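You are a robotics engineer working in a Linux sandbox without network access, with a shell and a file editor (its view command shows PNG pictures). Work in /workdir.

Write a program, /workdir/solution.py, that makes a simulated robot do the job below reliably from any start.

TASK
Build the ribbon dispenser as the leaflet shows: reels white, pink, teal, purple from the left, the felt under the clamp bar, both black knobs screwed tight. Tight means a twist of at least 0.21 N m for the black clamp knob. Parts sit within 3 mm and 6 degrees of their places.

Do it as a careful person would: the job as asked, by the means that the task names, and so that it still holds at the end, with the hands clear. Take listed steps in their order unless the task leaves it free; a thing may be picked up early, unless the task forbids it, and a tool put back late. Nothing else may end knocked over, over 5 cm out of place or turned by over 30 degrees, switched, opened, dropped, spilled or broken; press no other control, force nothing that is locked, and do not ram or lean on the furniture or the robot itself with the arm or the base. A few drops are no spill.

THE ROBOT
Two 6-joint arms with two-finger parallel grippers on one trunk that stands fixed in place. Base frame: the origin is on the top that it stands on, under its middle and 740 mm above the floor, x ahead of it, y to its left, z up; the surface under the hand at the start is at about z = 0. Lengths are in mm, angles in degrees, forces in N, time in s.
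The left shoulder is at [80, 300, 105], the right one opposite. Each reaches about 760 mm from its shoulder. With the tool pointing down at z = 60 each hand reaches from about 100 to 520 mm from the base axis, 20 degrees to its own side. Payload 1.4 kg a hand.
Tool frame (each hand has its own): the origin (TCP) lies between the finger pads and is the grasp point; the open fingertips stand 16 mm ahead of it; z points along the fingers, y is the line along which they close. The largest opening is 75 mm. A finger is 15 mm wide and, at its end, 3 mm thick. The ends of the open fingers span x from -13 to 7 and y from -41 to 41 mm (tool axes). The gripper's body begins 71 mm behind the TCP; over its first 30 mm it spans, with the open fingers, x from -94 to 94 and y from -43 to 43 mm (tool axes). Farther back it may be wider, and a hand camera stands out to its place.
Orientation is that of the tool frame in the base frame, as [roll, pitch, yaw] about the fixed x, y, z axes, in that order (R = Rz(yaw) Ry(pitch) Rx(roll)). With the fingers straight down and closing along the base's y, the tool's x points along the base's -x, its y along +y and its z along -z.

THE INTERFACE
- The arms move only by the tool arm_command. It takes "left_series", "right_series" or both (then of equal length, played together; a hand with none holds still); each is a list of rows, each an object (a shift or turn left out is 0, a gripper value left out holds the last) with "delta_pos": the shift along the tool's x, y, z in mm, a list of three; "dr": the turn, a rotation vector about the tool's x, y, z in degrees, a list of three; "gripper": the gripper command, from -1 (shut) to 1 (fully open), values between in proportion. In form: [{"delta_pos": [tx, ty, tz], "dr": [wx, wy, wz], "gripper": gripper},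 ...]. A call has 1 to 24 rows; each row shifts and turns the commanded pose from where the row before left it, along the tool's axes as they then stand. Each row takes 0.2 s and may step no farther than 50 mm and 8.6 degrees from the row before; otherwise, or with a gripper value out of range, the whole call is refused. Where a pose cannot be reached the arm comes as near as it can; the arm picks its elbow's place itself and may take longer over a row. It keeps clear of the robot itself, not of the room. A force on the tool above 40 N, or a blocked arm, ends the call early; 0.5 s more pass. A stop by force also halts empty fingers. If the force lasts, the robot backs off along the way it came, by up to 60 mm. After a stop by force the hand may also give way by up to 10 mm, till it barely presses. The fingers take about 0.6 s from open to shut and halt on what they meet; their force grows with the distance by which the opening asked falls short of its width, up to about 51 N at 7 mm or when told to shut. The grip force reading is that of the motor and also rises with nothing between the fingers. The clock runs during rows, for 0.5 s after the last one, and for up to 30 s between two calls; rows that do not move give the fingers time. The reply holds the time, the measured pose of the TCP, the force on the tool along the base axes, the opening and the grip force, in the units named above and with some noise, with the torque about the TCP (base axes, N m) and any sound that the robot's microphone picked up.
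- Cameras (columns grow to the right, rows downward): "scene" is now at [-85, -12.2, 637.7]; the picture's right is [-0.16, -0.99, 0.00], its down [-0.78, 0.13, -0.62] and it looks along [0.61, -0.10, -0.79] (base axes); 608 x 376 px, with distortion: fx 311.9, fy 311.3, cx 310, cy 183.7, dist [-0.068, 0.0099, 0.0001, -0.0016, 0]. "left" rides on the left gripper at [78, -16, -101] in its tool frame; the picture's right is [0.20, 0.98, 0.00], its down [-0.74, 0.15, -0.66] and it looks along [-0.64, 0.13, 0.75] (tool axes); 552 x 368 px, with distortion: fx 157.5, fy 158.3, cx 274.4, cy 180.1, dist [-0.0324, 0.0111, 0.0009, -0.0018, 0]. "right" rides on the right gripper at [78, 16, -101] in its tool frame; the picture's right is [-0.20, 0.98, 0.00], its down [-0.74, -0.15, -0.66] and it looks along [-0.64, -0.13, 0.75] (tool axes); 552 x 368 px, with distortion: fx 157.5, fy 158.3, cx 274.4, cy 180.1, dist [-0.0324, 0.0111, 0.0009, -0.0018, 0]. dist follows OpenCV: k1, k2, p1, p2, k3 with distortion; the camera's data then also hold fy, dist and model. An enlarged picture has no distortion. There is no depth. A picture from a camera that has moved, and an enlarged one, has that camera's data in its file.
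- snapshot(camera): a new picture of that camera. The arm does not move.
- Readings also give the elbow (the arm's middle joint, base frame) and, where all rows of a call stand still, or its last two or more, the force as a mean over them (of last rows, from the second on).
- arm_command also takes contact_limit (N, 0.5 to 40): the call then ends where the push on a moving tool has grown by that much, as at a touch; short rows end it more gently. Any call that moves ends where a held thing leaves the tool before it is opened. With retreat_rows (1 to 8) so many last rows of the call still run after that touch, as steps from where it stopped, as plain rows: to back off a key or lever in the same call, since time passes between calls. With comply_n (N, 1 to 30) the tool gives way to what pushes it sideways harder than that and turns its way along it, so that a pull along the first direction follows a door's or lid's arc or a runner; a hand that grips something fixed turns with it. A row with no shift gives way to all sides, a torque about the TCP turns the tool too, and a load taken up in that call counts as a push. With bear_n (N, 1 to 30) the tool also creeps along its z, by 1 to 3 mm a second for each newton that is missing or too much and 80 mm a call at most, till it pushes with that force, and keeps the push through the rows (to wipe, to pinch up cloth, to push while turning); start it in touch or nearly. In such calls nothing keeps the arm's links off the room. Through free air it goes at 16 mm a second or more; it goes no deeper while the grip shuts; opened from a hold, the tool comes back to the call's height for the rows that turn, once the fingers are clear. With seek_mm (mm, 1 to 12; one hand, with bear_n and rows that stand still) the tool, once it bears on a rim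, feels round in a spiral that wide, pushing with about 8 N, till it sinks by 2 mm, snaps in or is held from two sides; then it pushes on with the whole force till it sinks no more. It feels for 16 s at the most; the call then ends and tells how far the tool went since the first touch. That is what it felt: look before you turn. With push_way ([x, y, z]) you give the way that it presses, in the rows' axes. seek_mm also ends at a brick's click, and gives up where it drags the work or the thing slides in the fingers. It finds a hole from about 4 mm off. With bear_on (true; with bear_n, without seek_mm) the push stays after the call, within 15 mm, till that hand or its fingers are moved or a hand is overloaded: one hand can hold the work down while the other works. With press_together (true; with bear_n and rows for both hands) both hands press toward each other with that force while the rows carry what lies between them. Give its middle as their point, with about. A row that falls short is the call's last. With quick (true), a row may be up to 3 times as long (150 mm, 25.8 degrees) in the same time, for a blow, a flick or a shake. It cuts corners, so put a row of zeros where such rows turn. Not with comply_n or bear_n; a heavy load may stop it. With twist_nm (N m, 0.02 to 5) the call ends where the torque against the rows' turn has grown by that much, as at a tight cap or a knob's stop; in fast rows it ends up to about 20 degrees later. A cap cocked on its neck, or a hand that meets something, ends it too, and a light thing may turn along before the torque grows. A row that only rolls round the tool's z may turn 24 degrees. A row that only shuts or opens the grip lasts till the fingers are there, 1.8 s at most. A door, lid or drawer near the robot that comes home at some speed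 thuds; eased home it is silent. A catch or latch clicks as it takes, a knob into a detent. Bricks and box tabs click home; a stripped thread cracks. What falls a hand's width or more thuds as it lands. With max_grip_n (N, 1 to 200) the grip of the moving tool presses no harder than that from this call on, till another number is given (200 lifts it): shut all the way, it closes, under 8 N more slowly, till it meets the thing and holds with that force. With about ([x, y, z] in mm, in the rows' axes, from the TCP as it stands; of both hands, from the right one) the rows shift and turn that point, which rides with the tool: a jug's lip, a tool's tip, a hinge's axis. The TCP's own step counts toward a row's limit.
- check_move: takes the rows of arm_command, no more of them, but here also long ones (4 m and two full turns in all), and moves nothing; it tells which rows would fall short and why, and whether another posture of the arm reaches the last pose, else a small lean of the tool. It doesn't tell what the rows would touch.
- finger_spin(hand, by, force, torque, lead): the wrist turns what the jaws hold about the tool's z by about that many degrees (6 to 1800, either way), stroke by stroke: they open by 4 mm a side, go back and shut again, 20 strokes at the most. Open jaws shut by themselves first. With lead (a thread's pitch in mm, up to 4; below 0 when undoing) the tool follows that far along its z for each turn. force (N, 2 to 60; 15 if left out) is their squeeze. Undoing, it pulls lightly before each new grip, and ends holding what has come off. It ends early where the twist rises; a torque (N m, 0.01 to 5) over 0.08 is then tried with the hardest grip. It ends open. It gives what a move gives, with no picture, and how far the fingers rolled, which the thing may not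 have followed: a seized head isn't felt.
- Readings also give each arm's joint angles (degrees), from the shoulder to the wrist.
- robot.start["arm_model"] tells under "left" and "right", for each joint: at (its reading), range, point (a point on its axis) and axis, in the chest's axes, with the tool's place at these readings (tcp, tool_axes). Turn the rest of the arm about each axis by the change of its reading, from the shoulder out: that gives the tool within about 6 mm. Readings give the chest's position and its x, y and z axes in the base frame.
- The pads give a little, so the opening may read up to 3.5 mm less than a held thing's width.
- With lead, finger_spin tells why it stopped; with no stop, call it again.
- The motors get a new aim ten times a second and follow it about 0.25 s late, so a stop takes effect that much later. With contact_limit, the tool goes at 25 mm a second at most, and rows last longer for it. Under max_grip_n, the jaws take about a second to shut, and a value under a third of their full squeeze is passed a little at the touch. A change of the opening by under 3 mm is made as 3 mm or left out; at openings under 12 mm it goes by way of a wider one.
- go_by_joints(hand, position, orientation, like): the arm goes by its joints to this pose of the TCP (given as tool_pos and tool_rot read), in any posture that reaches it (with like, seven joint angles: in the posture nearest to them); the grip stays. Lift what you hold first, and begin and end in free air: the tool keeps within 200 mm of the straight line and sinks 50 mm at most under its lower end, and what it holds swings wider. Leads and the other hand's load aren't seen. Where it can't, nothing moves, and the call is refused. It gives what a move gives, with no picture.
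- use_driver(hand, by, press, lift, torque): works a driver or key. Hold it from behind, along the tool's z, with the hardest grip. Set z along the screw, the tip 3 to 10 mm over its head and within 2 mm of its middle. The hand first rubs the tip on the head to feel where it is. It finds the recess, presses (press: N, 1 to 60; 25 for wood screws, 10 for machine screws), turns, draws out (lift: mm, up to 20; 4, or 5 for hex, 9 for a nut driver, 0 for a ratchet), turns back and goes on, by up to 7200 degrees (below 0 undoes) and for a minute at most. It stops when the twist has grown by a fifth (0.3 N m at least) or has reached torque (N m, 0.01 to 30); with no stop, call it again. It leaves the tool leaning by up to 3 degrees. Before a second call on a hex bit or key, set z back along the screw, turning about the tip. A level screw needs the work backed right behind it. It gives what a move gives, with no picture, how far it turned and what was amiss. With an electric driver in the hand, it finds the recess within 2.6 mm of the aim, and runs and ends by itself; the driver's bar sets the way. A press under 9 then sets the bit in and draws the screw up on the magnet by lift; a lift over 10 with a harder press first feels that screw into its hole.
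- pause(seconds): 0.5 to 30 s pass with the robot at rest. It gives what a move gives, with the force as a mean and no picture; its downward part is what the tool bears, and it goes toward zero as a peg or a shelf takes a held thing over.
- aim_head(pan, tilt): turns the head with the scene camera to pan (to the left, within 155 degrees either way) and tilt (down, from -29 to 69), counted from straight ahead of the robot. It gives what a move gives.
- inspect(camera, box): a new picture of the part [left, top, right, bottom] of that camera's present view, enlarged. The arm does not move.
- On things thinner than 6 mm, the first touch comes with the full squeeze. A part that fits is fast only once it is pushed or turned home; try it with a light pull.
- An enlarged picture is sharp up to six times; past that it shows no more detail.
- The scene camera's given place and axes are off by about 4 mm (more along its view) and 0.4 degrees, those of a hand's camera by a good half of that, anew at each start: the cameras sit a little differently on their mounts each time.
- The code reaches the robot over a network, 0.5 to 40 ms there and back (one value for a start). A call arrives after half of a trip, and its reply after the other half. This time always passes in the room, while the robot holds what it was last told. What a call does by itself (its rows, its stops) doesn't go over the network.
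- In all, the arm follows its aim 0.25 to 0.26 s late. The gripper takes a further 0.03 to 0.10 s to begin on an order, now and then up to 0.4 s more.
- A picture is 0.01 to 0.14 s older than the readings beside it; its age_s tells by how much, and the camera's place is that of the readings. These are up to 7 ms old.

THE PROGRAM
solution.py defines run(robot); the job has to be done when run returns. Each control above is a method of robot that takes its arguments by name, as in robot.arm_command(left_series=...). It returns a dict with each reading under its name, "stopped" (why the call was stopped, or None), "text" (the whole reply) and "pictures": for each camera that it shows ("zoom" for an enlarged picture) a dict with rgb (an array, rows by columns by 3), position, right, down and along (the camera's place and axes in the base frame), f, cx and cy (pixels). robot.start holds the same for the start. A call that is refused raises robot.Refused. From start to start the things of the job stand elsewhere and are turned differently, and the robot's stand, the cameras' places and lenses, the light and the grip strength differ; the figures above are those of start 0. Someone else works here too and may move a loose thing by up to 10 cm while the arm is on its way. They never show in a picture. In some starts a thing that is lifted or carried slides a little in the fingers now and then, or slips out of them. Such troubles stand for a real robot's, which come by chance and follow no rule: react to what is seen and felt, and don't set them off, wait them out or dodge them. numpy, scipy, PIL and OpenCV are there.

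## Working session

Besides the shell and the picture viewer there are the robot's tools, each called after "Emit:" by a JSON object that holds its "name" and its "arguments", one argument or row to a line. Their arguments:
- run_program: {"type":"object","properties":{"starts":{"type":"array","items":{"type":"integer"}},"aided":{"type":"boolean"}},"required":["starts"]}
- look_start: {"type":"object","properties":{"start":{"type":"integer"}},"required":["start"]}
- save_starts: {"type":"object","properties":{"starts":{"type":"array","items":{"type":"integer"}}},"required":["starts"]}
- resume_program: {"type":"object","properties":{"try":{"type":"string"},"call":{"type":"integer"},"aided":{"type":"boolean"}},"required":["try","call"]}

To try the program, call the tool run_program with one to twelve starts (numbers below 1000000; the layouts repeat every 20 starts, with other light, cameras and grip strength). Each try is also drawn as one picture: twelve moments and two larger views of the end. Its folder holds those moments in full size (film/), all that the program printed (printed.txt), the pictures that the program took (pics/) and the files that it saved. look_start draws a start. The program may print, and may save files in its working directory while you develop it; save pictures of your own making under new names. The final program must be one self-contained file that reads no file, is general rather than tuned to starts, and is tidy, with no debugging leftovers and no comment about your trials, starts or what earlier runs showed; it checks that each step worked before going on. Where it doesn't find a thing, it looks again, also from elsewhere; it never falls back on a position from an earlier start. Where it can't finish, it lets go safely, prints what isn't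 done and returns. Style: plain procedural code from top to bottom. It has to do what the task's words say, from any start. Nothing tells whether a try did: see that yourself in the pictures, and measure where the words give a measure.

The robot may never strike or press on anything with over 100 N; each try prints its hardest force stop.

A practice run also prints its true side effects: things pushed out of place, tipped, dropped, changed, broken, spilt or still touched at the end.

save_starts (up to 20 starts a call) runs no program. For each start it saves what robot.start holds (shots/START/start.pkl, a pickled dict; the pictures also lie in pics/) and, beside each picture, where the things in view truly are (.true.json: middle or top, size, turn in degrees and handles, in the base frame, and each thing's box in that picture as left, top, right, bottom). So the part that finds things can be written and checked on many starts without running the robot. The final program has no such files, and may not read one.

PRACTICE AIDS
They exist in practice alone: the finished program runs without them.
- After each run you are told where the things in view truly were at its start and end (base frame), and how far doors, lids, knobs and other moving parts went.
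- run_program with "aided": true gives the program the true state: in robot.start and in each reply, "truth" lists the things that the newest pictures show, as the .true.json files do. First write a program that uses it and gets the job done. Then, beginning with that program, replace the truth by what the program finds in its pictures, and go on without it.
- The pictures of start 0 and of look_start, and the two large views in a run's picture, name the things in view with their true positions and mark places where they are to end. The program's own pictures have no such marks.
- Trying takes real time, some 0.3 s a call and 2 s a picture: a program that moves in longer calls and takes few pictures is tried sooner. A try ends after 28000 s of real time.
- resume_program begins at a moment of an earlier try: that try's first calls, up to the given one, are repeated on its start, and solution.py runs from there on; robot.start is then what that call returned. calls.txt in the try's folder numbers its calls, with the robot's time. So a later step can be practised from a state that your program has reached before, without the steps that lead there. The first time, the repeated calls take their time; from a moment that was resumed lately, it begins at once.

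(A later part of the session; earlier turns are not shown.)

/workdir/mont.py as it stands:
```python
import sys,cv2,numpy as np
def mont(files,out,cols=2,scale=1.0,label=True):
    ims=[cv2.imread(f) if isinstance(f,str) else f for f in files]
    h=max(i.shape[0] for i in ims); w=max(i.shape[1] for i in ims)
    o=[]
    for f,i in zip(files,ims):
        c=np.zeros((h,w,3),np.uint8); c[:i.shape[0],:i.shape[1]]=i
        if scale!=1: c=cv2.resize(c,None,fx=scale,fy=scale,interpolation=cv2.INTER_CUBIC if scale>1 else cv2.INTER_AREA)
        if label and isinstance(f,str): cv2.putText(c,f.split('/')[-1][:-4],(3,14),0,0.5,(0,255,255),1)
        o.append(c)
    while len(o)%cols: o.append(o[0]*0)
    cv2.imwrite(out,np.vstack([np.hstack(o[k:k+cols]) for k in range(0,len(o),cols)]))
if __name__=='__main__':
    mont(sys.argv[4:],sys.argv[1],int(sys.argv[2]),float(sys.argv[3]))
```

Emit:
{"name": "run_program", "arguments": {
  "starts": [167,168,171,172,173,175,176,179,180,183,190,197]
}}

```text
start 167: the program ran to its end; ended at 831 s after 711 calls; force stops 0; side effects: none; picture: runs/053_start167/film.png
truly, at the start (base frame, mm): wooden upright middle [387.0, 337.0, 47.0], turned -84.0 degrees; wooden upright middle [392.0, 291.0, 47.0], turned -84.0 degrees; wooden upright middle [396.0, 245.0, 47.0], turned -84.0 degrees; wooden upright middle [401.0, 200.0, 47.0], turned -84.0 degrees; wooden upright middle [406.0, 154.0, 47.0], turned -84.0 degrees; white lace reel middle [384.0, -319.0, 34.0], turned -2.0 degrees; pink ribbon reel middle [281.0, -406.0, 34.0], turned -2.0 degrees; teal ribbon reel middle [381.0, -409.0, 34.0], turned -2.0 degrees; purple ribbon reel middle [284.0, -316.0, 34.0], turned -2.0 degrees; green felt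 strip middle [252.0, 231.0, 19.0], turned -84.0 degrees; silver clamp bar middle [307.0, 236.0, 20.0], turned -84.0 degrees; black clamp knob middle [211.0, -236.0, 7.0], turned 96.0 degrees; black clamp knob middle [420.0, -224.0, 15.0], turned 136.0 degrees; board of uprights middle [342.0, 240.0, 8.0], turned -84.0 degrees; board of reels middle [333.0, -337.0, 7.0], turned -92.0 degrees; small pink lace top middle [602.0, 277.0, 31.0], its own corners (two of the hem, then the upper outer ends) [[618.0, 350.0, 10.0], [666.0, 185.0, 2.0], [597.0, 252.0, 1.0], [583.0, 273.0, 1.0]], the middle of its top edge [662.0, 247.0, 2.0], 15% lying open
truly, at the end (base frame, mm): wooden upright middle [344.0, 27.0, 51.0], turned -90.0 degrees; wooden upright middle [343.0, -16.0, 51.0], turned -90.0 degrees; wooden upright middle [344.0, -60.0, 51.0], turned -90.0 degrees; wooden upright middle [344.0, -103.0, 51.0], turned -90.0 degrees; wooden upright middle [343.0, -147.0, 51.0], turned -90.0 degrees; white lace reel middle [343.0, 5.0, 72.0], turned 0.0 degrees; pink ribbon reel middle [343.0, -38.0, 71.0], turned 0.0 degrees; teal ribbon reel middle [344.0, -81.0, 71.0], turned 180.0 degrees; purple ribbon reel middle [344.0, -125.0, 72.0], turned 0.0 degrees; green felt strip middle [259.0, -60.0, 26.0], turned -90.0 degrees; silver clamp bar middle [260.0, -60.0, 33.0], turned -90.0 degrees; black clamp knob middle [259.0, -164.0, 43.0], turned 66.0 degrees; black clamp knob middle [260.0, 44.0, 43.0], turned 103.0 degrees; board of reels middle [333.0, -337.0, 7.0], turned -92.0 degrees; board of uprights middle [342.0, 240.0, 8.0], turned -84.0 degrees
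The dispenser is built.

start 168: the program ran to its end; ended at 905 s after 761 calls; force stops 0; side effects: none; picture: runs/053_start168/film.png
truly, at the start (base frame, mm): wooden upright middle [380.0, 327.0, 47.0], turned -88.0 degrees; wooden upright middle [381.0, 281.0, 47.0], turned -88.0 degrees; wooden upright middle [383.0, 235.0, 47.0], turned -88.0 degrees; wooden upright middle [384.0, 189.0, 47.0], turned -88.0 degrees; wooden upright middle [385.0, 143.0, 47.0], turned -88.0 degrees; white lace reel middle [375.0, -325.0, 34.0], turned 0.0 degrees; pink ribbon reel middle [275.0, -415.0, 34.0], turned 0.0 degrees; teal ribbon reel middle [375.0, -415.0, 34.0], turned 0.0 degrees; purple ribbon reel middle [275.0, -325.0, 34.0], turned 0.0 degrees; green felt strip middle [238.0, 231.0, 19.0], turned -88.0 degrees; silver clamp bar middle [293.0, 232.0, 20.0], turned -88.0 degrees; black clamp knob middle [272.0, -243.0, 15.0], turned -79.0 degrees; black clamp knob middle [410.0, -228.0, 15.0], turned -106.0 degrees; board of uprights middle [328.0, 233.0, 8.0], turned -88.0 degrees; board of reels middle [325.0, -345.0, 7.0], turned -90.0 degrees; small pink lace top middle [602.0, 277.0, 31.0], its own corners (two of the hem, then the upper outer ends) [[618.0, 350.0, 10.0], [666.0, 185.0, 2.0], [597.0, 252.0, 1.0], [583.0, 273.0, 1.0]], the middle of its top edge [662.0, 247.0, 2.0], 15% lying open
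truly, at the end (base frame, mm): wooden upright middle [344.0, 26.0, 51.0], turned -90.0 degrees; wooden upright middle [343.0, -17.0, 51.0], turned -90.0 degrees; wooden upright middle [343.0, -60.0, 51.0], turned -90.0 degrees; wooden upright middle [343.0, -103.0, 51.0], turned -90.0 degrees; wooden upright middle [343.0, -147.0, 51.0], turned -90.0 degrees; white lace reel middle [344.0, 5.0, 71.0], turned 180.0 degrees; pink ribbon reel middle [344.0, -38.0, 71.0], turned -180.0 degrees; teal ribbon reel middle [344.0, -81.0, 72.0], turned -178.0 degrees; purple ribbon reel middle [344.0, -125.0, 72.0], turned 1.0 degrees; green felt strip middle [259.0, -60.0, 26.0], turned -90.0 degrees; silver clamp bar middle [259.0, -60.0, 33.0], turned -90.0 degrees; black clamp knob middle [260.0, 44.0, 43.0], turned -104.0 degrees; black clamp knob middle [259.0, -164.0, 43.0], turned -130.0 degrees; board of reels middle [325.0, -345.0, 7.0], turned -90.0 degrees; board of uprights middle [327.0, 233.0, 8.0], turned -88.0 degrees
The dispenser is built.

start 171: the program ran to its end; ended at 789 s after 671 calls; force stops 0; side effects: none; picture: runs/053_start171/film.png
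truly, at the start (base frame, mm): wooden upright middle [383.0, 322.0, 47.0], turned -90.0 degrees; wooden upright middle [383.0, 276.0, 47.0], turned -90.0 degrees; wooden upright middle [383.0, 230.0, 47.0], turned -90.0 degrees; wooden upright middle [382.0, 184.0, 47.0], turned -90.0 degrees; wooden upright middle [382.0, 138.0, 47.0], turned -90.0 degrees; white lace reel middle [384.0, -323.0, 34.0], turned -1.0 degrees; pink ribbon reel middle [282.0, -411.0, 34.0], turned -1.0 degrees; teal ribbon reel middle [382.0, -413.0, 34.0], turned -1.0 degrees; purple ribbon reel middle [284.0, -321.0, 34.0], turned -1.0 degrees; green felt strip middle [238.0, 230.0, 19.0], turned -90.0 degrees; silver clamp bar middle [293.0, 230.0, 20.0], turned -90.0 degrees; black clamp knob middle [269.0, -237.0, 15.0], turned -145.0 degrees; black clamp knob middle [422.0, -221.0, 15.0], turned -135.0 degrees; board of reels middle [334.0, -342.0, 7.0], turned -91.0 degrees; board of uprights middle [328.0, 230.0, 8.0], turned -90.0 degrees; small pink lace top middle [602.0, 277.0, 31.0], its own corners (two of the hem, then the upper outer ends) [[618.0, 350.0, 10.0], [666.0, 185.0, 2.0], [597.0, 252.0, 1.0], [583.0, 273.0, 1.0]], the middle of its top edge [662.0, 247.0, 2.0], 15% lying open
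truly, at the end (base frame, mm): wooden upright middle [344.0, 27.0, 51.0], turned -90.0 degrees; wooden upright middle [344.0, -17.0, 51.0], turned -90.0 degrees; wooden upright middle [343.0, -60.0, 51.0], turned -90.0 degrees; wooden upright middle [344.0, -103.0, 51.0], turned -90.0 degrees; wooden upright middle [343.0, -147.0, 51.0], turned -90.0 degrees; white lace reel middle [344.0, 5.0, 72.0], turned 180.0 degrees; pink ribbon reel middle [343.0, -38.0, 71.0], turned 0.0 degrees; teal ribbon reel middle [343.0, -81.0, 72.0], turned -1.0 degrees; purple ribbon reel middle [344.0, -125.0, 72.0], turned 1.0 degrees; green felt strip middle [259.0, -59.0, 26.0], turned -90.0 degrees; silver clamp bar middle [259.0, -60.0, 33.0], turned -90.0 degrees; black clamp knob middle [260.0, 44.0, 43.0], turned -170.0 degrees; black clamp knob middle [259.0, -164.0, 43.0], turned -163.0 degrees; board of reels middle [334.0, -342.0, 7.0], turned -91.0 degrees; board of uprights middle [327.0, 230.0, 8.0], turned -90.0 degrees
The dispenser is built.

start 172: the program ran to its end; ended at 852 s after 718 calls; force stops 0; side effects: none; picture: runs/053_start172/film.png
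truly, at the start (base frame, mm): wooden upright middle [394.0, 378.0, 47.0], turned -91.0 degrees; wooden upright middle [393.0, 332.0, 47.0], turned -91.0 degrees; wooden upright middle [392.0, 286.0, 47.0], turned -91.0 degrees; wooden upright middle [390.0, 240.0, 47.0], turned -91.0 degrees; wooden upright middle [389.0, 194.0, 47.0], turned -91.0 degrees; white lace reel middle [375.0, -275.0, 34.0], turned 0.0 degrees; pink ribbon reel middle [275.0, -365.0, 34.0], turned 0.0 degrees; teal ribbon reel middle [375.0, -365.0, 34.0], turned 0.0 degrees; purple ribbon reel middle [275.0, -275.0, 34.0], turned 0.0 degrees; green felt strip middle [247.0, 290.0, 19.0], turned -91.0 degrees; silver clamp bar middle [302.0, 288.0, 20.0], turned -91.0 degrees; black clamp knob middle [182.0, -233.0, 7.0], turned -85.0 degrees; black clamp knob middle [357.0, -164.0, 12.0], turned 170.0 degrees; board of uprights middle [337.0, 287.0, 8.0], turned -91.0 degrees; board of reels middle [325.0, -295.0, 7.0], turned -90.0 degrees; small pink lace top middle [602.0, 327.0, 31.0], its own corners (two of the hem, then the upper outer ends) [[618.0, 400.0, 10.0], [666.0, 235.0, 2.0], [597.0, 302.0, 1.0], [583.0, 323.0, 1.0]], the middle of its top edge [662.0, 297.0, 2.0], 15% lying open
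truly, at the end (base frame, mm): wooden upright middle [344.0, 77.0, 51.0], turned -90.0 degrees; wooden upright middle [344.0, 34.0, 51.0], turned -90.0 degrees; wooden upright middle [344.0, -10.0, 51.0], turned -90.0 degrees; wooden upright middle [344.0, -53.0, 51.0], turned -90.0 degrees; wooden upright middle [343.0, -96.0, 51.0], turned -90.0 degrees; white lace reel middle [344.0, 55.0, 71.0], turned 180.0 degrees; pink ribbon reel middle [344.0, 12.0, 71.0], turned 0.0 degrees; teal ribbon reel middle [344.0, -31.0, 71.0], turned -180.0 degrees; purple ribbon reel middle [344.0, -75.0, 72.0], turned 0.0 degrees; green felt strip middle [259.0, -10.0, 26.0], turned -90.0 degrees; silver clamp bar middle [260.0, -10.0, 33.0], turned -90.0 degrees; black clamp knob middle [260.0, -114.0, 43.0], turned -98.0 degrees; black clamp knob middle [260.0, 94.0, 43.0], turned 59.0 degrees; board of reels middle [325.0, -295.0, 7.0], turned -90.0 degrees; board of uprights middle [336.0, 287.0, 8.0], turned -91.0 degrees
Trying again: the left arm did not get there: stopped in row 1 (left hand): the held thing left the tool; the commanded pose is now the measured one
The dispenser is built.

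start 173: the program ran to its end; ended at 800 s after 697 calls; force stops 0; side effects: none; picture: runs/053_start173/film.png
truly, at the start (base frame, mm): wooden upright middle [383.0, 322.0, 47.0], turned -85.0 degrees; wooden upright middle [387.0, 276.0, 47.0], turned -85.0 degrees; wooden upright middle [391.0, 231.0, 47.0], turned -85.0 degrees; wooden upright middle [395.0, 185.0, 47.0], turned -85.0 degrees; wooden upright middle [399.0, 139.0, 47.0], turned -85.0 degrees; white lace reel middle [378.0, -334.0, 34.0], turned -2.0 degrees; pink ribbon reel middle [275.0, -421.0, 34.0], turned -2.0 degrees; teal ribbon reel middle [375.0, -424.0, 34.0], turned -2.0 degrees; purple ribbon reel middle [278.0, -331.0, 34.0], turned -2.0 degrees; green felt strip middle [247.0, 217.0, 19.0], turned -85.0 degrees; silver clamp bar middle [301.0, 222.0, 20.0], turned -85.0 degrees; black clamp knob middle [240.0, -257.0, 15.0], turned 155.0 degrees; black clamp knob middle [383.0, -272.0, 15.0], turned -154.0 degrees; board of uprights middle [336.0, 226.0, 8.0], turned -85.0 degrees; board of reels middle [327.0, -353.0, 7.0], turned -92.0 degrees; small pink lace top middle [602.0, 277.0, 31.0], its own corners (two of the hem, then the upper outer ends) [[618.0, 350.0, 10.0], [666.0, 185.0, 2.0], [597.0, 252.0, 1.0], [583.0, 273.0, 1.0]], the middle of its top edge [662.0, 247.0, 2.0], 15% lying open
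truly, at the end (base frame, mm): wooden upright middle [344.0, 27.0, 51.0], turned -90.0 degrees; wooden upright middle [344.0, -16.0, 51.0], turned -90.0 degrees; wooden upright middle [343.0, -60.0, 51.0], turned -90.0 degrees; wooden upright middle [343.0, -103.0, 51.0], turned -90.0 degrees; wooden upright middle [343.0, -147.0, 51.0], turned -90.0 degrees; white lace reel middle [343.0, 5.0, 71.0], turned 0.0 degrees; pink ribbon reel middle [343.0, -38.0, 71.0], turned 0.0 degrees; teal ribbon reel middle [344.0, -81.0, 71.0], turned 180.0 degrees; purple ribbon reel middle [343.0, -125.0, 71.0], turned 0.0 degrees; green felt strip middle [260.0, -59.0, 26.0], turned -90.0 degrees; silver clamp bar middle [260.0, -59.0, 33.0], turned -90.0 degrees; black clamp knob middle [260.0, 44.0, 43.0], turned 128.0 degrees; black clamp knob middle [259.0, -164.0, 43.0], turned 127.0 degrees; board of reels middle [327.0, -353.0, 7.0], turned -92.0 degrees; board of uprights middle [336.0, 226.0, 8.0], turned -85.0 degrees
The dispenser is built.

start 175: the program ran to its end; ended at 773 s after 661 calls; force stops 0; side effects: none; picture: runs/053_start175/film.png
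truly, at the start (base frame, mm): wooden upright middle [387.0, 319.0, 47.0], turned -88.0 degrees; wooden upright middle [388.0, 273.0, 47.0], turned -88.0 degrees; wooden upright middle [390.0, 227.0, 47.0], turned -88.0 degrees; wooden upright middle [391.0, 181.0, 47.0], turned -88.0 degrees; wooden upright middle [393.0, 135.0, 47.0], turned -88.0 degrees; white lace reel middle [378.0, -324.0, 34.0], turned -3.0 degrees; pink ribbon reel middle [273.0, -407.0, 34.0], turned -3.0 degrees; teal ribbon reel middle [373.0, -413.0, 34.0], turned -3.0 degrees; purple ribbon reel middle [278.0, -318.0, 34.0], turned -3.0 degrees; green felt strip middle [245.0, 222.0, 19.0], turned -88.0 degrees; silver clamp bar middle [300.0, 224.0, 20.0], turned -88.0 degrees; black clamp knob middle [268.0, -247.0, 15.0], turned 15.0 degrees; black clamp knob middle [438.0, -250.0, 13.0], turned 22.0 degrees; board of uprights middle [335.0, 225.0, 8.0], turned -88.0 degrees; board of reels middle [327.0, -341.0, 7.0], turned -93.0 degrees; small pink lace top middle [602.0, 277.0, 31.0], its own corners (two of the hem, then the upper outer ends) [[618.0, 350.0, 10.0], [666.0, 185.0, 2.0], [597.0, 252.0, 1.0], [583.0, 273.0, 1.0]], the middle of its top edge [662.0, 247.0, 2.0], 15% lying open
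truly, at the end (base frame, mm): wooden upright middle [344.0, 26.0, 51.0], turned -90.0 degrees; wooden upright middle [343.0, -16.0, 51.0], turned -90.0 degrees; wooden upright middle [344.0, -60.0, 51.0], turned -90.0 degrees; wooden upright middle [343.0, -103.0, 51.0], turned -90.0 degrees; wooden upright middle [343.0, -147.0, 51.0], turned -90.0 degrees; white lace reel middle [344.0, 5.0, 71.0], turned 180.0 degrees; pink ribbon reel middle [343.0, -38.0, 71.0], turned 0.0 degrees; teal ribbon reel middle [344.0, -82.0, 71.0], turned 180.0 degrees; purple ribbon reel middle [344.0, -125.0, 72.0], turned 0.0 degrees; green felt strip middle [260.0, -60.0, 26.0], turned -90.0 degrees; silver clamp bar middle [260.0, -60.0, 33.0], turned -90.0 degrees; black clamp knob middle [260.0, 44.0, 43.0], turned -6.0 degrees; black clamp knob middle [259.0, -164.0, 43.0], turned -24.0 degrees; board of reels middle [327.0, -341.0, 7.0], turned -93.0 degrees; board of uprights middle [335.0, 225.0, 8.0], turned -88.0 degrees
The dispenser is built.

start 176: the program ran to its end; ended at 824 s after 704 calls; force stops 0; side effects: none; picture: runs/053_start176/film.png
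truly, at the start (base frame, mm): wooden upright middle [398.0, 328.0, 47.0], turned -91.0 degrees; wooden upright middle [398.0, 282.0, 47.0], turned -91.0 degrees; wooden upright middle [397.0, 236.0, 47.0], turned -91.0 degrees; wooden upright middle [396.0, 190.0, 47.0], turned -91.0 degrees; wooden upright middle [395.0, 144.0, 47.0], turned -91.0 degrees; white lace reel middle [375.0, -325.0, 34.0], turned 0.0 degrees; pink ribbon reel middle [275.0, -415.0, 34.0], turned 0.0 degrees; teal ribbon reel middle [375.0, -415.0, 34.0], turned 0.0 degrees; purple ribbon reel middle [275.0, -325.0, 34.0], turned 0.0 degrees; green felt strip middle [252.0, 238.0, 19.0], turned -91.0 degrees; silver clamp bar middle [307.0, 237.0, 20.0], turned -91.0 degrees; black clamp knob middle [210.0, -236.0, 7.0], turned 54.0 degrees; black clamp knob middle [391.0, -216.0, 13.0], turned -9.0 degrees; board of uprights middle [342.0, 237.0, 8.0], turned -91.0 degrees; board of reels middle [325.0, -345.0, 7.0], turned -90.0 degrees; small pink lace top middle [602.0, 277.0, 31.0], its own corners (two of the hem, then the upper outer ends) [[618.0, 350.0, 10.0], [666.0, 185.0, 2.0], [597.0, 252.0, 1.0], [583.0, 273.0, 1.0]], the middle of its top edge [662.0, 247.0, 2.0], 15% lying open
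truly, at the end (base frame, mm): wooden upright middle [344.0, 26.0, 51.0], turned -90.0 degrees; wooden upright middle [344.0, -16.0, 51.0], turned -90.0 degrees; wooden upright middle [344.0, -60.0, 51.0], turned -90.0 degrees; wooden upright middle [344.0, -103.0, 51.0], turned -90.0 degrees; wooden upright middle [344.0, -147.0, 51.0], turned -90.0 degrees; white lace reel middle [344.0, 5.0, 71.0], turned 0.0 degrees; pink ribbon reel middle [343.0, -38.0, 71.0], turned 0.0 degrees; teal ribbon reel middle [344.0, -82.0, 72.0], turned 179.0 degrees; purple ribbon reel middle [344.0, -125.0, 71.0], turned 0.0 degrees; green felt strip middle [260.0, -60.0, 26.0], turned -90.0 degrees; silver clamp bar middle [260.0, -60.0, 33.0], turned -90.0 degrees; black clamp knob middle [259.0, -164.0, 43.0], turned 25.0 degrees; black clamp knob middle [260.0, 44.0, 43.0], turned -22.0 degrees; board of reels middle [325.0, -345.0, 7.0], turned -90.0 degrees; board of uprights middle [342.0, 237.0, 8.0], turned -91.0 degrees
The dispenser is built.

start 179: the program ran to its end; ended at 791 s after 674 calls; force stops 0; side effects: none; picture: runs/053_start179/film.png
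truly, at the start (base frame, mm): wooden upright middle [399.0, 328.0, 47.0], turned -93.0 degrees; wooden upright middle [397.0, 282.0, 47.0], turned -93.0 degrees; wooden upright middle [395.0, 236.0, 47.0], turned -93.0 degrees; wooden upright middle [393.0, 190.0, 47.0], turned -93.0 degrees; wooden upright middle [390.0, 144.0, 47.0], turned -93.0 degrees; white lace reel middle [372.0, -323.0, 34.0], turned 3.0 degrees; pink ribbon reel middle [276.0, -417.0, 34.0], turned 3.0 degrees; teal ribbon reel middle [376.0, -413.0, 34.0], turned 3.0 degrees; purple ribbon reel middle [272.0, -327.0, 34.0], turned 3.0 degrees; green felt strip middle [250.0, 243.0, 19.0], turned -93.0 degrees; silver clamp bar middle [305.0, 240.0, 20.0], turned -93.0 degrees; black clamp knob middle [313.0, -262.0, 15.0], turned 106.0 degrees; black clamp knob middle [369.0, -227.0, 15.0], turned 154.0 degrees; board of uprights middle [340.0, 239.0, 8.0], turned -93.0 degrees; board of reels middle [323.0, -345.0, 7.0], turned -87.0 degrees; small pink lace top middle [602.0, 277.0, 31.0], its own corners (two of the hem, then the upper outer ends) [[618.0, 350.0, 10.0], [666.0, 185.0, 2.0], [597.0, 252.0, 1.0], [583.0, 273.0, 1.0]], the middle of its top edge [662.0, 247.0, 2.0], 15% lying open
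truly, at the end (base frame, mm): wooden upright middle [344.0, 26.0, 51.0], turned -90.0 degrees; wooden upright middle [343.0, -16.0, 51.0], turned -90.0 degrees; wooden upright middle [343.0, -60.0, 51.0], turned -90.0 degrees; wooden upright middle [343.0, -103.0, 51.0], turned -90.0 degrees; wooden upright middle [343.0, -146.0, 51.0], turned -90.0 degrees; white lace reel middle [344.0, 5.0, 72.0], turned 179.0 degrees; pink ribbon reel middle [344.0, -38.0, 71.0], turned 180.0 degrees; teal ribbon reel middle [344.0, -82.0, 71.0], turned 180.0 degrees; purple ribbon reel middle [343.0, -124.0, 72.0], turned 0.0 degrees; green felt strip middle [260.0, -60.0, 26.0], turned -90.0 degrees; silver clamp bar middle [259.0, -60.0, 33.0], turned -90.0 degrees; black clamp knob middle [259.0, -164.0, 43.0], turned 78.0 degrees; black clamp knob middle [260.0, 44.0, 43.0], turned 127.0 degrees; board of reels middle [323.0, -345.0, 7.0], turned -87.0 degrees; board of uprights middle [340.0, 239.0, 8.0], turned -93.0 degrees
The dispenser is built.

start 180: the program ran to its end; ended at 809 s after 674 calls; force stops 0; side effects: none; picture: runs/053_start180/film.png
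truly, at the start (base frame, mm): wooden upright middle [385.0, 336.0, 47.0], turned -90.0 degrees; wooden upright middle [385.0, 290.0, 47.0], turned -90.0 degrees; wooden upright middle [386.0, 244.0, 47.0], turned -90.0 degrees; wooden upright middle [386.0, 198.0, 47.0], turned -90.0 degrees; wooden upright middle [386.0, 152.0, 47.0], turned -90.0 degrees; white lace reel middle [383.0, -320.0, 34.0], turned 2.0 degrees; pink ribbon reel middle [287.0, -414.0, 34.0], turned 2.0 degrees; teal ribbon reel middle [387.0, -410.0, 34.0], turned 2.0 degrees; purple ribbon reel middle [283.0, -324.0, 34.0], turned 2.0 degrees; green felt strip middle [241.0, 244.0, 19.0], turned -90.0 degrees; silver clamp bar middle [296.0, 244.0, 20.0], turned -90.0 degrees; black clamp knob middle [314.0, -262.0, 15.0], turned -170.0 degrees; black clamp knob middle [408.0, -225.0, 15.0], turned -130.0 degrees; board of uprights middle [331.0, 244.0, 8.0], turned -90.0 degrees; board of reels middle [334.0, -342.0, 7.0], turned -88.0 degrees; small pink lace top middle [602.0, 277.0, 31.0], its own corners (two of the hem, then the upper outer ends) [[618.0, 350.0, 10.0], [666.0, 185.0, 2.0], [597.0, 252.0, 1.0], [583.0, 273.0, 1.0]], the middle of its top edge [662.0, 247.0, 2.0], 15% lying open
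truly, at the end (base frame, mm): wooden upright middle [344.0, 27.0, 51.0], turned -90.0 degrees; wooden upright middle [344.0, -16.0, 51.0], turned -90.0 degrees; wooden upright middle [344.0, -60.0, 51.0], turned -90.0 degrees; wooden upright middle [343.0, -103.0, 51.0], turned -90.0 degrees; wooden upright middle [344.0, -146.0, 51.0], turned -90.0 degrees; white lace reel middle [344.0, 5.0, 71.0], turned 0.0 degrees; pink ribbon reel middle [344.0, -38.0, 71.0], turned 179.0 degrees; teal ribbon reel middle [343.0, -81.0, 71.0], turned 0.0 degrees; purple ribbon reel middle [344.0, -124.0, 71.0], turned 0.0 degrees; green felt strip middle [259.0, -60.0, 26.0], turned -90.0 degrees; silver clamp bar middle [259.0, -61.0, 33.0], turned -90.0 degrees; black clamp knob middle [260.0, -164.0, 43.0], turned 140.0 degrees; black clamp knob middle [260.0, 44.0, 43.0], turned -154.0 degrees; board of reels middle [334.0, -342.0, 7.0], turned -88.0 degrees; board of uprights middle [330.0, 244.0, 8.0], turned -90.0 degrees
The dispenser is built.

start 183: the program ran to its end; ended at 764 s after 667 calls; force stops 0; side effects: none; picture: runs/053_start183/film.png
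truly, at the start (base frame, mm): wooden upright middle [327.0, 237.0, 47.0], turned -86.0 degrees; wooden upright middle [330.0, 191.0, 47.0], turned -86.0 degrees; wooden upright middle [333.0, 145.0, 47.0], turned -86.0 degrees; wooden upright middle [336.0, 99.0, 47.0], turned -86.0 degrees; wooden upright middle [339.0, 53.0, 47.0], turned -86.0 degrees; white lace reel middle [325.0, -425.0, 34.0], turned 0.0 degrees; pink ribbon reel middle [225.0, -515.0, 34.0], turned 0.0 degrees; teal ribbon reel middle [325.0, -515.0, 34.0], turned 0.0 degrees; purple ribbon reel middle [225.0, -425.0, 34.0], turned 0.0 degrees; green felt strip middle [188.0, 136.0, 19.0], turned -86.0 degrees; silver clamp bar middle [243.0, 140.0, 20.0], turned -86.0 degrees; black clamp knob middle [292.0, -336.0, 15.0], turned -99.0 degrees; black clamp knob middle [350.0, -363.0, 15.0], turned -68.0 degrees; purple sock middle [546.0, 307.0, 19.0], its own corners (two of the hem, then the upper outer ends) [[492.0, 277.0, 3.0], [598.0, 326.0, 1.0], [564.0, 342.0, 2.0], [551.0, 343.0, 7.0]], the middle of its top edge [566.0, 320.0, 51.0], 38% lying open; dispenser leaflet middle [526.0, -148.0, 133.0], turned -87.0 degrees; purple sock middle [553.0, 377.0, 16.0], its own corners (two of the hem, then the upper outer ends) [[488.0, 361.0, 3.0], [571.0, 411.0, 9.0], [540.0, 426.0, 2.0], [585.0, 416.0, 19.0]], the middle of its top edge [586.0, 362.0, 15.0], 40% lying open
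truly, at the end (base frame, mm): wooden upright middle [294.0, -73.0, 51.0], turned -90.0 degrees; wooden upright middle [294.0, -117.0, 51.0], turned -90.0 degrees; wooden upright middle [293.0, -160.0, 51.0], turned -90.0 degrees; wooden upright middle [294.0, -203.0, 51.0], turned -90.0 degrees; wooden upright middle [294.0, -247.0, 51.0], turned -90.0 degrees; white lace reel middle [294.0, -95.0, 72.0], turned 180.0 degrees; pink ribbon reel middle [293.0, -138.0, 72.0], turned 0.0 degrees; teal ribbon reel middle [293.0, -182.0, 72.0], turned 0.0 degrees; purple ribbon reel middle [293.0, -225.0, 72.0], turned 1.0 degrees; green felt strip middle [209.0, -161.0, 26.0], turned -90.0 degrees; silver clamp bar middle [210.0, -161.0, 33.0], turned -90.0 degrees; black clamp knob middle [210.0, -56.0, 43.0], turned -129.0 degrees; black clamp knob middle [210.0, -264.0, 43.0], turned -119.0 degrees; board of reels middle [275.0, -445.0, 7.0], turned -90.0 degrees; dispenser base middle [264.0, -160.0, 25.0], turned -90.0 degrees; board of uprights middle [278.0, 142.0, 8.0], turned -86.0 degrees
The dispenser is built.

start 190: the program ran to its end; ended at 899 s after 851 calls; force stops 0; side effects: none; picture: runs/053_start190/film.png
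truly, at the start (base frame, mm): wooden upright middle [403.0, 213.0, 47.0], turned -94.0 degrees; wooden upright middle [400.0, 167.0, 47.0], turned -94.0 degrees; wooden upright middle [396.0, 121.0, 47.0], turned -94.0 degrees; wooden upright middle [393.0, 75.0, 47.0], turned -94.0 degrees; wooden upright middle [389.0, 29.0, 47.0], turned -94.0 degrees; white lace reel middle [383.0, -429.0, 34.0], turned -4.0 degrees; pink ribbon reel middle [277.0, -512.0, 34.0], turned -4.0 degrees; teal ribbon reel middle [377.0, -519.0, 34.0], turned -4.0 degrees; purple ribbon reel middle [283.0, -422.0, 34.0], turned -4.0 degrees; green felt strip middle [252.0, 132.0, 19.0], turned -94.0 degrees; silver clamp bar middle [306.0, 128.0, 20.0], turned -94.0 degrees; black clamp knob middle [149.0, -349.0, 7.0], turned 105.0 degrees; black clamp knob middle [384.0, -370.0, 15.0], turned -134.0 degrees; board of reels middle [332.0, -446.0, 7.0], turned -94.0 degrees; board of uprights middle [341.0, 125.0, 8.0], turned -94.0 degrees; purple sock middle [596.0, 307.0, 19.0], its own corners (two of the hem, then the upper outer ends) [[542.0, 277.0, 3.0], [648.0, 326.0, 1.0], [614.0, 342.0, 2.0], [601.0, 343.0, 7.0]], the middle of its top edge [616.0, 320.0, 51.0], 38% lying open
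truly, at the end (base frame, mm): wooden upright middle [343.0, -74.0, 51.0], turned -90.0 degrees; wooden upright middle [344.0, -117.0, 51.0], turned -90.0 degrees; wooden upright middle [343.0, -160.0, 51.0], turned -90.0 degrees; wooden upright middle [343.0, -204.0, 51.0], turned -90.0 degrees; wooden upright middle [343.0, -247.0, 51.0], turned -90.0 degrees; white lace reel middle [343.0, -95.0, 71.0], turned 0.0 degrees; pink ribbon reel middle [343.0, -139.0, 71.0], turned 0.0 degrees; teal ribbon reel middle [343.0, -182.0, 71.0], turned 0.0 degrees; purple ribbon reel middle [343.0, -225.0, 72.0], turned 0.0 degrees; green felt strip middle [259.0, -161.0, 26.0], turned -90.0 degrees; silver clamp bar middle [259.0, -159.0, 33.0], turned -90.0 degrees; black clamp knob middle [259.0, -264.0, 43.0], turned 98.0 degrees; black clamp knob middle [260.0, -56.0, 43.0], turned 138.0 degrees; board of reels middle [332.0, -446.0, 7.0], turned -94.0 degrees; dispenser base middle [314.0, -160.0, 25.0], turned -90.0 degrees; board of uprights middle [341.0, 125.0, 8.0], turned -94.0 degrees
The dispenser is built.

start 197: the program ran to its end; ended at 796 s after 649 calls; force stops 0; side effects: none; picture: runs/053_start197/film.png
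truly, at the start (base frame, mm): wooden upright middle [380.0, 427.0, 47.0], turned -84.0 degrees; wooden upright middle [385.0, 382.0, 47.0], turned -84.0 degrees; wooden upright middle [390.0, 336.0, 47.0], turned -84.0 degrees; wooden upright middle [395.0, 290.0, 47.0], turned -84.0 degrees; wooden upright middle [400.0, 244.0, 47.0], turned -84.0 degrees; white lace reel middle [375.0, -225.0, 34.0], turned 0.0 degrees; pink ribbon reel middle [275.0, -315.0, 34.0], turned 0.0 degrees; teal ribbon reel middle [375.0, -315.0, 34.0], turned 0.0 degrees; purple ribbon reel middle [275.0, -225.0, 34.0], turned 0.0 degrees; green felt strip middle [246.0, 320.0, 19.0], turned -84.0 degrees; silver clamp bar middle [301.0, 326.0, 20.0], turned -84.0 degrees; black clamp knob middle [190.0, -217.0, 7.0], turned 11.0 degrees; black clamp knob middle [364.0, -125.0, 15.0], turned -78.0 degrees; board of uprights middle [336.0, 330.0, 8.0], turned -84.0 degrees; board of reels middle [325.0, -245.0, 7.0], turned -90.0 degrees; green shorts middle [596.0, -288.0, 37.0], its own corners (two of the hem, then the upper outer ends) [[558.0, -264.0, 1.0], [577.0, -350.0, 2.0], [627.0, -312.0, 2.0], [642.0, -263.0, 1.0]], the middle of its top edge [688.0, -282.0, 6.0], 24% lying open
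truly, at the end (base frame, mm): wooden upright middle [345.0, 126.0, 51.0], turned -90.0 degrees; wooden upright middle [344.0, 84.0, 51.0], turned -90.0 degrees; wooden upright middle [344.0, 40.0, 51.0], turned -90.0 degrees; wooden upright middle [344.0, -3.0, 51.0], turned -90.0 degrees; wooden upright middle [344.0, -47.0, 51.0], turned -90.0 degrees; white lace reel middle [345.0, 105.0, 71.0], turned 0.0 degrees; pink ribbon reel middle [344.0, 63.0, 71.0], turned 0.0 degrees; teal ribbon reel middle [344.0, 19.0, 72.0], turned 180.0 degrees; purple ribbon reel middle [344.0, -25.0, 71.0], turned -180.0 degrees; green felt strip middle [260.0, 40.0, 26.0], turned -90.0 degrees; silver clamp bar middle [260.0, 40.0, 33.0], turned -90.0 degrees; black clamp knob middle [260.0, -64.0, 43.0], turned -20.0 degrees; black clamp knob middle [261.0, 144.0, 43.0], turned -102.0 degrees; board of uprights middle [336.0, 330.0, 8.0], turned -84.0 degrees; board of reels middle [325.0, -245.0, 7.0], turned -90.0 degrees
The dispenser is built.
```

```bash
cd /workdir && files=""; for d in runs/053_*; do f=$(ls $d/pics/*.png | sort -V | tail -1); files="$files $f"; done; python3 mont.py /tmp/ends053.png 4 0.55 $files; cmp solution.py sol_050_final.py && cmp solution.py runs/053_start172/solution.py && echo identical
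python3 - <<'E'
rows=[l.split() for l in open('/workdir/runs/053_start172/calls.txt')]
run=[]
for r in rows+[['0','0','s','x']]:
    if r[-1]=='inspect': run.append(r)
    else:
        if len(run)>=6: print('survey at call',run[0][0],'t',run[0][1])
        run=[]
E
```

```text
identical
survey at call 11 t 13.1
survey at call 83 t 93.6
```

View /tmp/ends053.png

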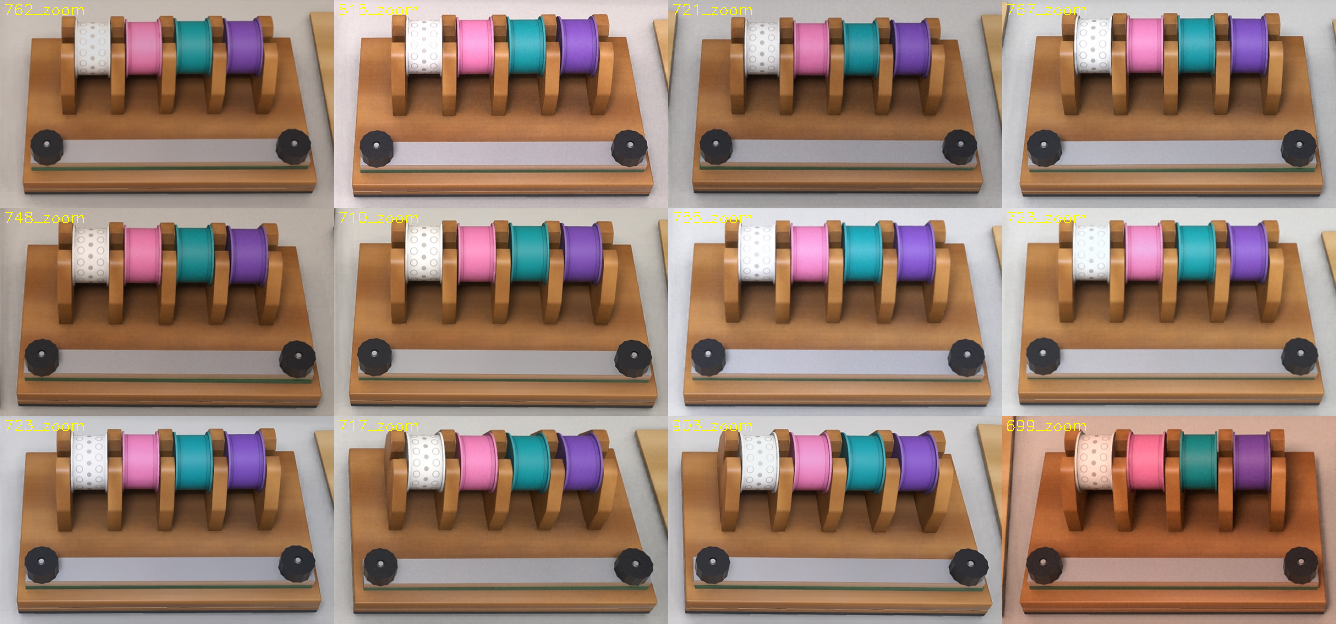

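```bash
cd /workdir/runs/053_start172 && sed -n 70,92p calls.txt | tr '\n' ';'; echo; ls pics/*.png | sort -V | awk -F'[/_]' '$2>=74 && $2<=100' | tr '\n' ' '; files=$(ls pics/*.png | sort -V | awk -F'[/_]' '$2>=76 && $2<=95' | head -16); python3 /workdir/mont.py /tmp/slip172.png 4 0.55 $files
```

```text
70 78.3 s arm_command;71 78.3 s inspect;72 79.7 s arm_command;73 80.4 s arm_command;74 80.4 s inspect;75 82.2 s arm_command;76 83.5 s arm_command;77 83.5 s inspect;78 84.8 s arm_command;79 85.8 s arm_command;80 87.5 s arm_command;81 92.9 s arm_command;82 93.6 s arm_command;83 93.6 s inspect;84 93.6 s inspect;85 93.6 s inspect;86 93.6 s inspect;87 93.6 s inspect;88 93.6 s inspect;89 107.2 s arm_command;90 107.2 s snapshot;91 107.8 s inspect;92 107.8 s inspect;
pics/076_left.png pics/077_zoom.png pics/080_zoom.png pics/084_zoom.png pics/087_zoom.png pics/095_zoom.png pics/096_zoom.png pics/097_zoom.png pics/098_zoom.png pics/099_zoom.png pics/100_zoom.png 
```

View /tmp/slip172.png

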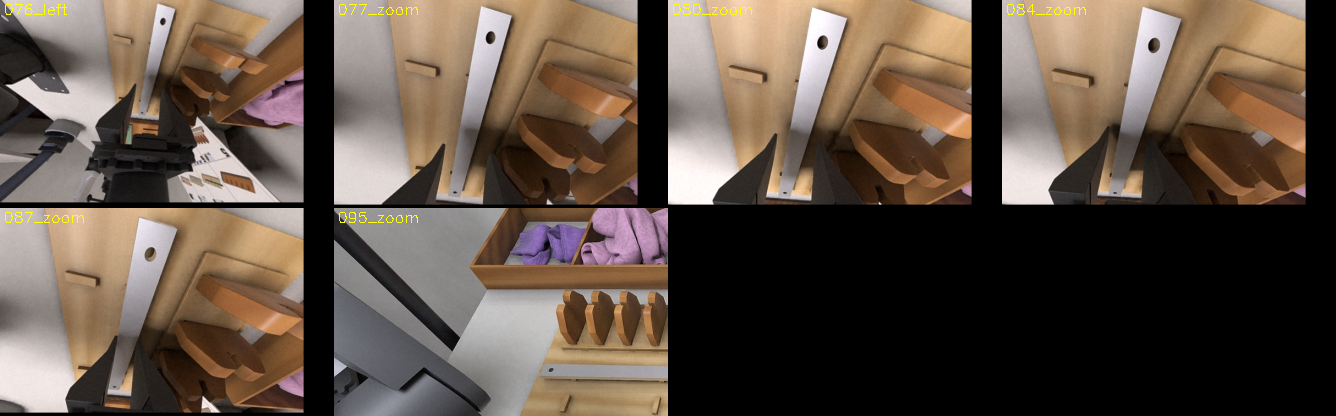

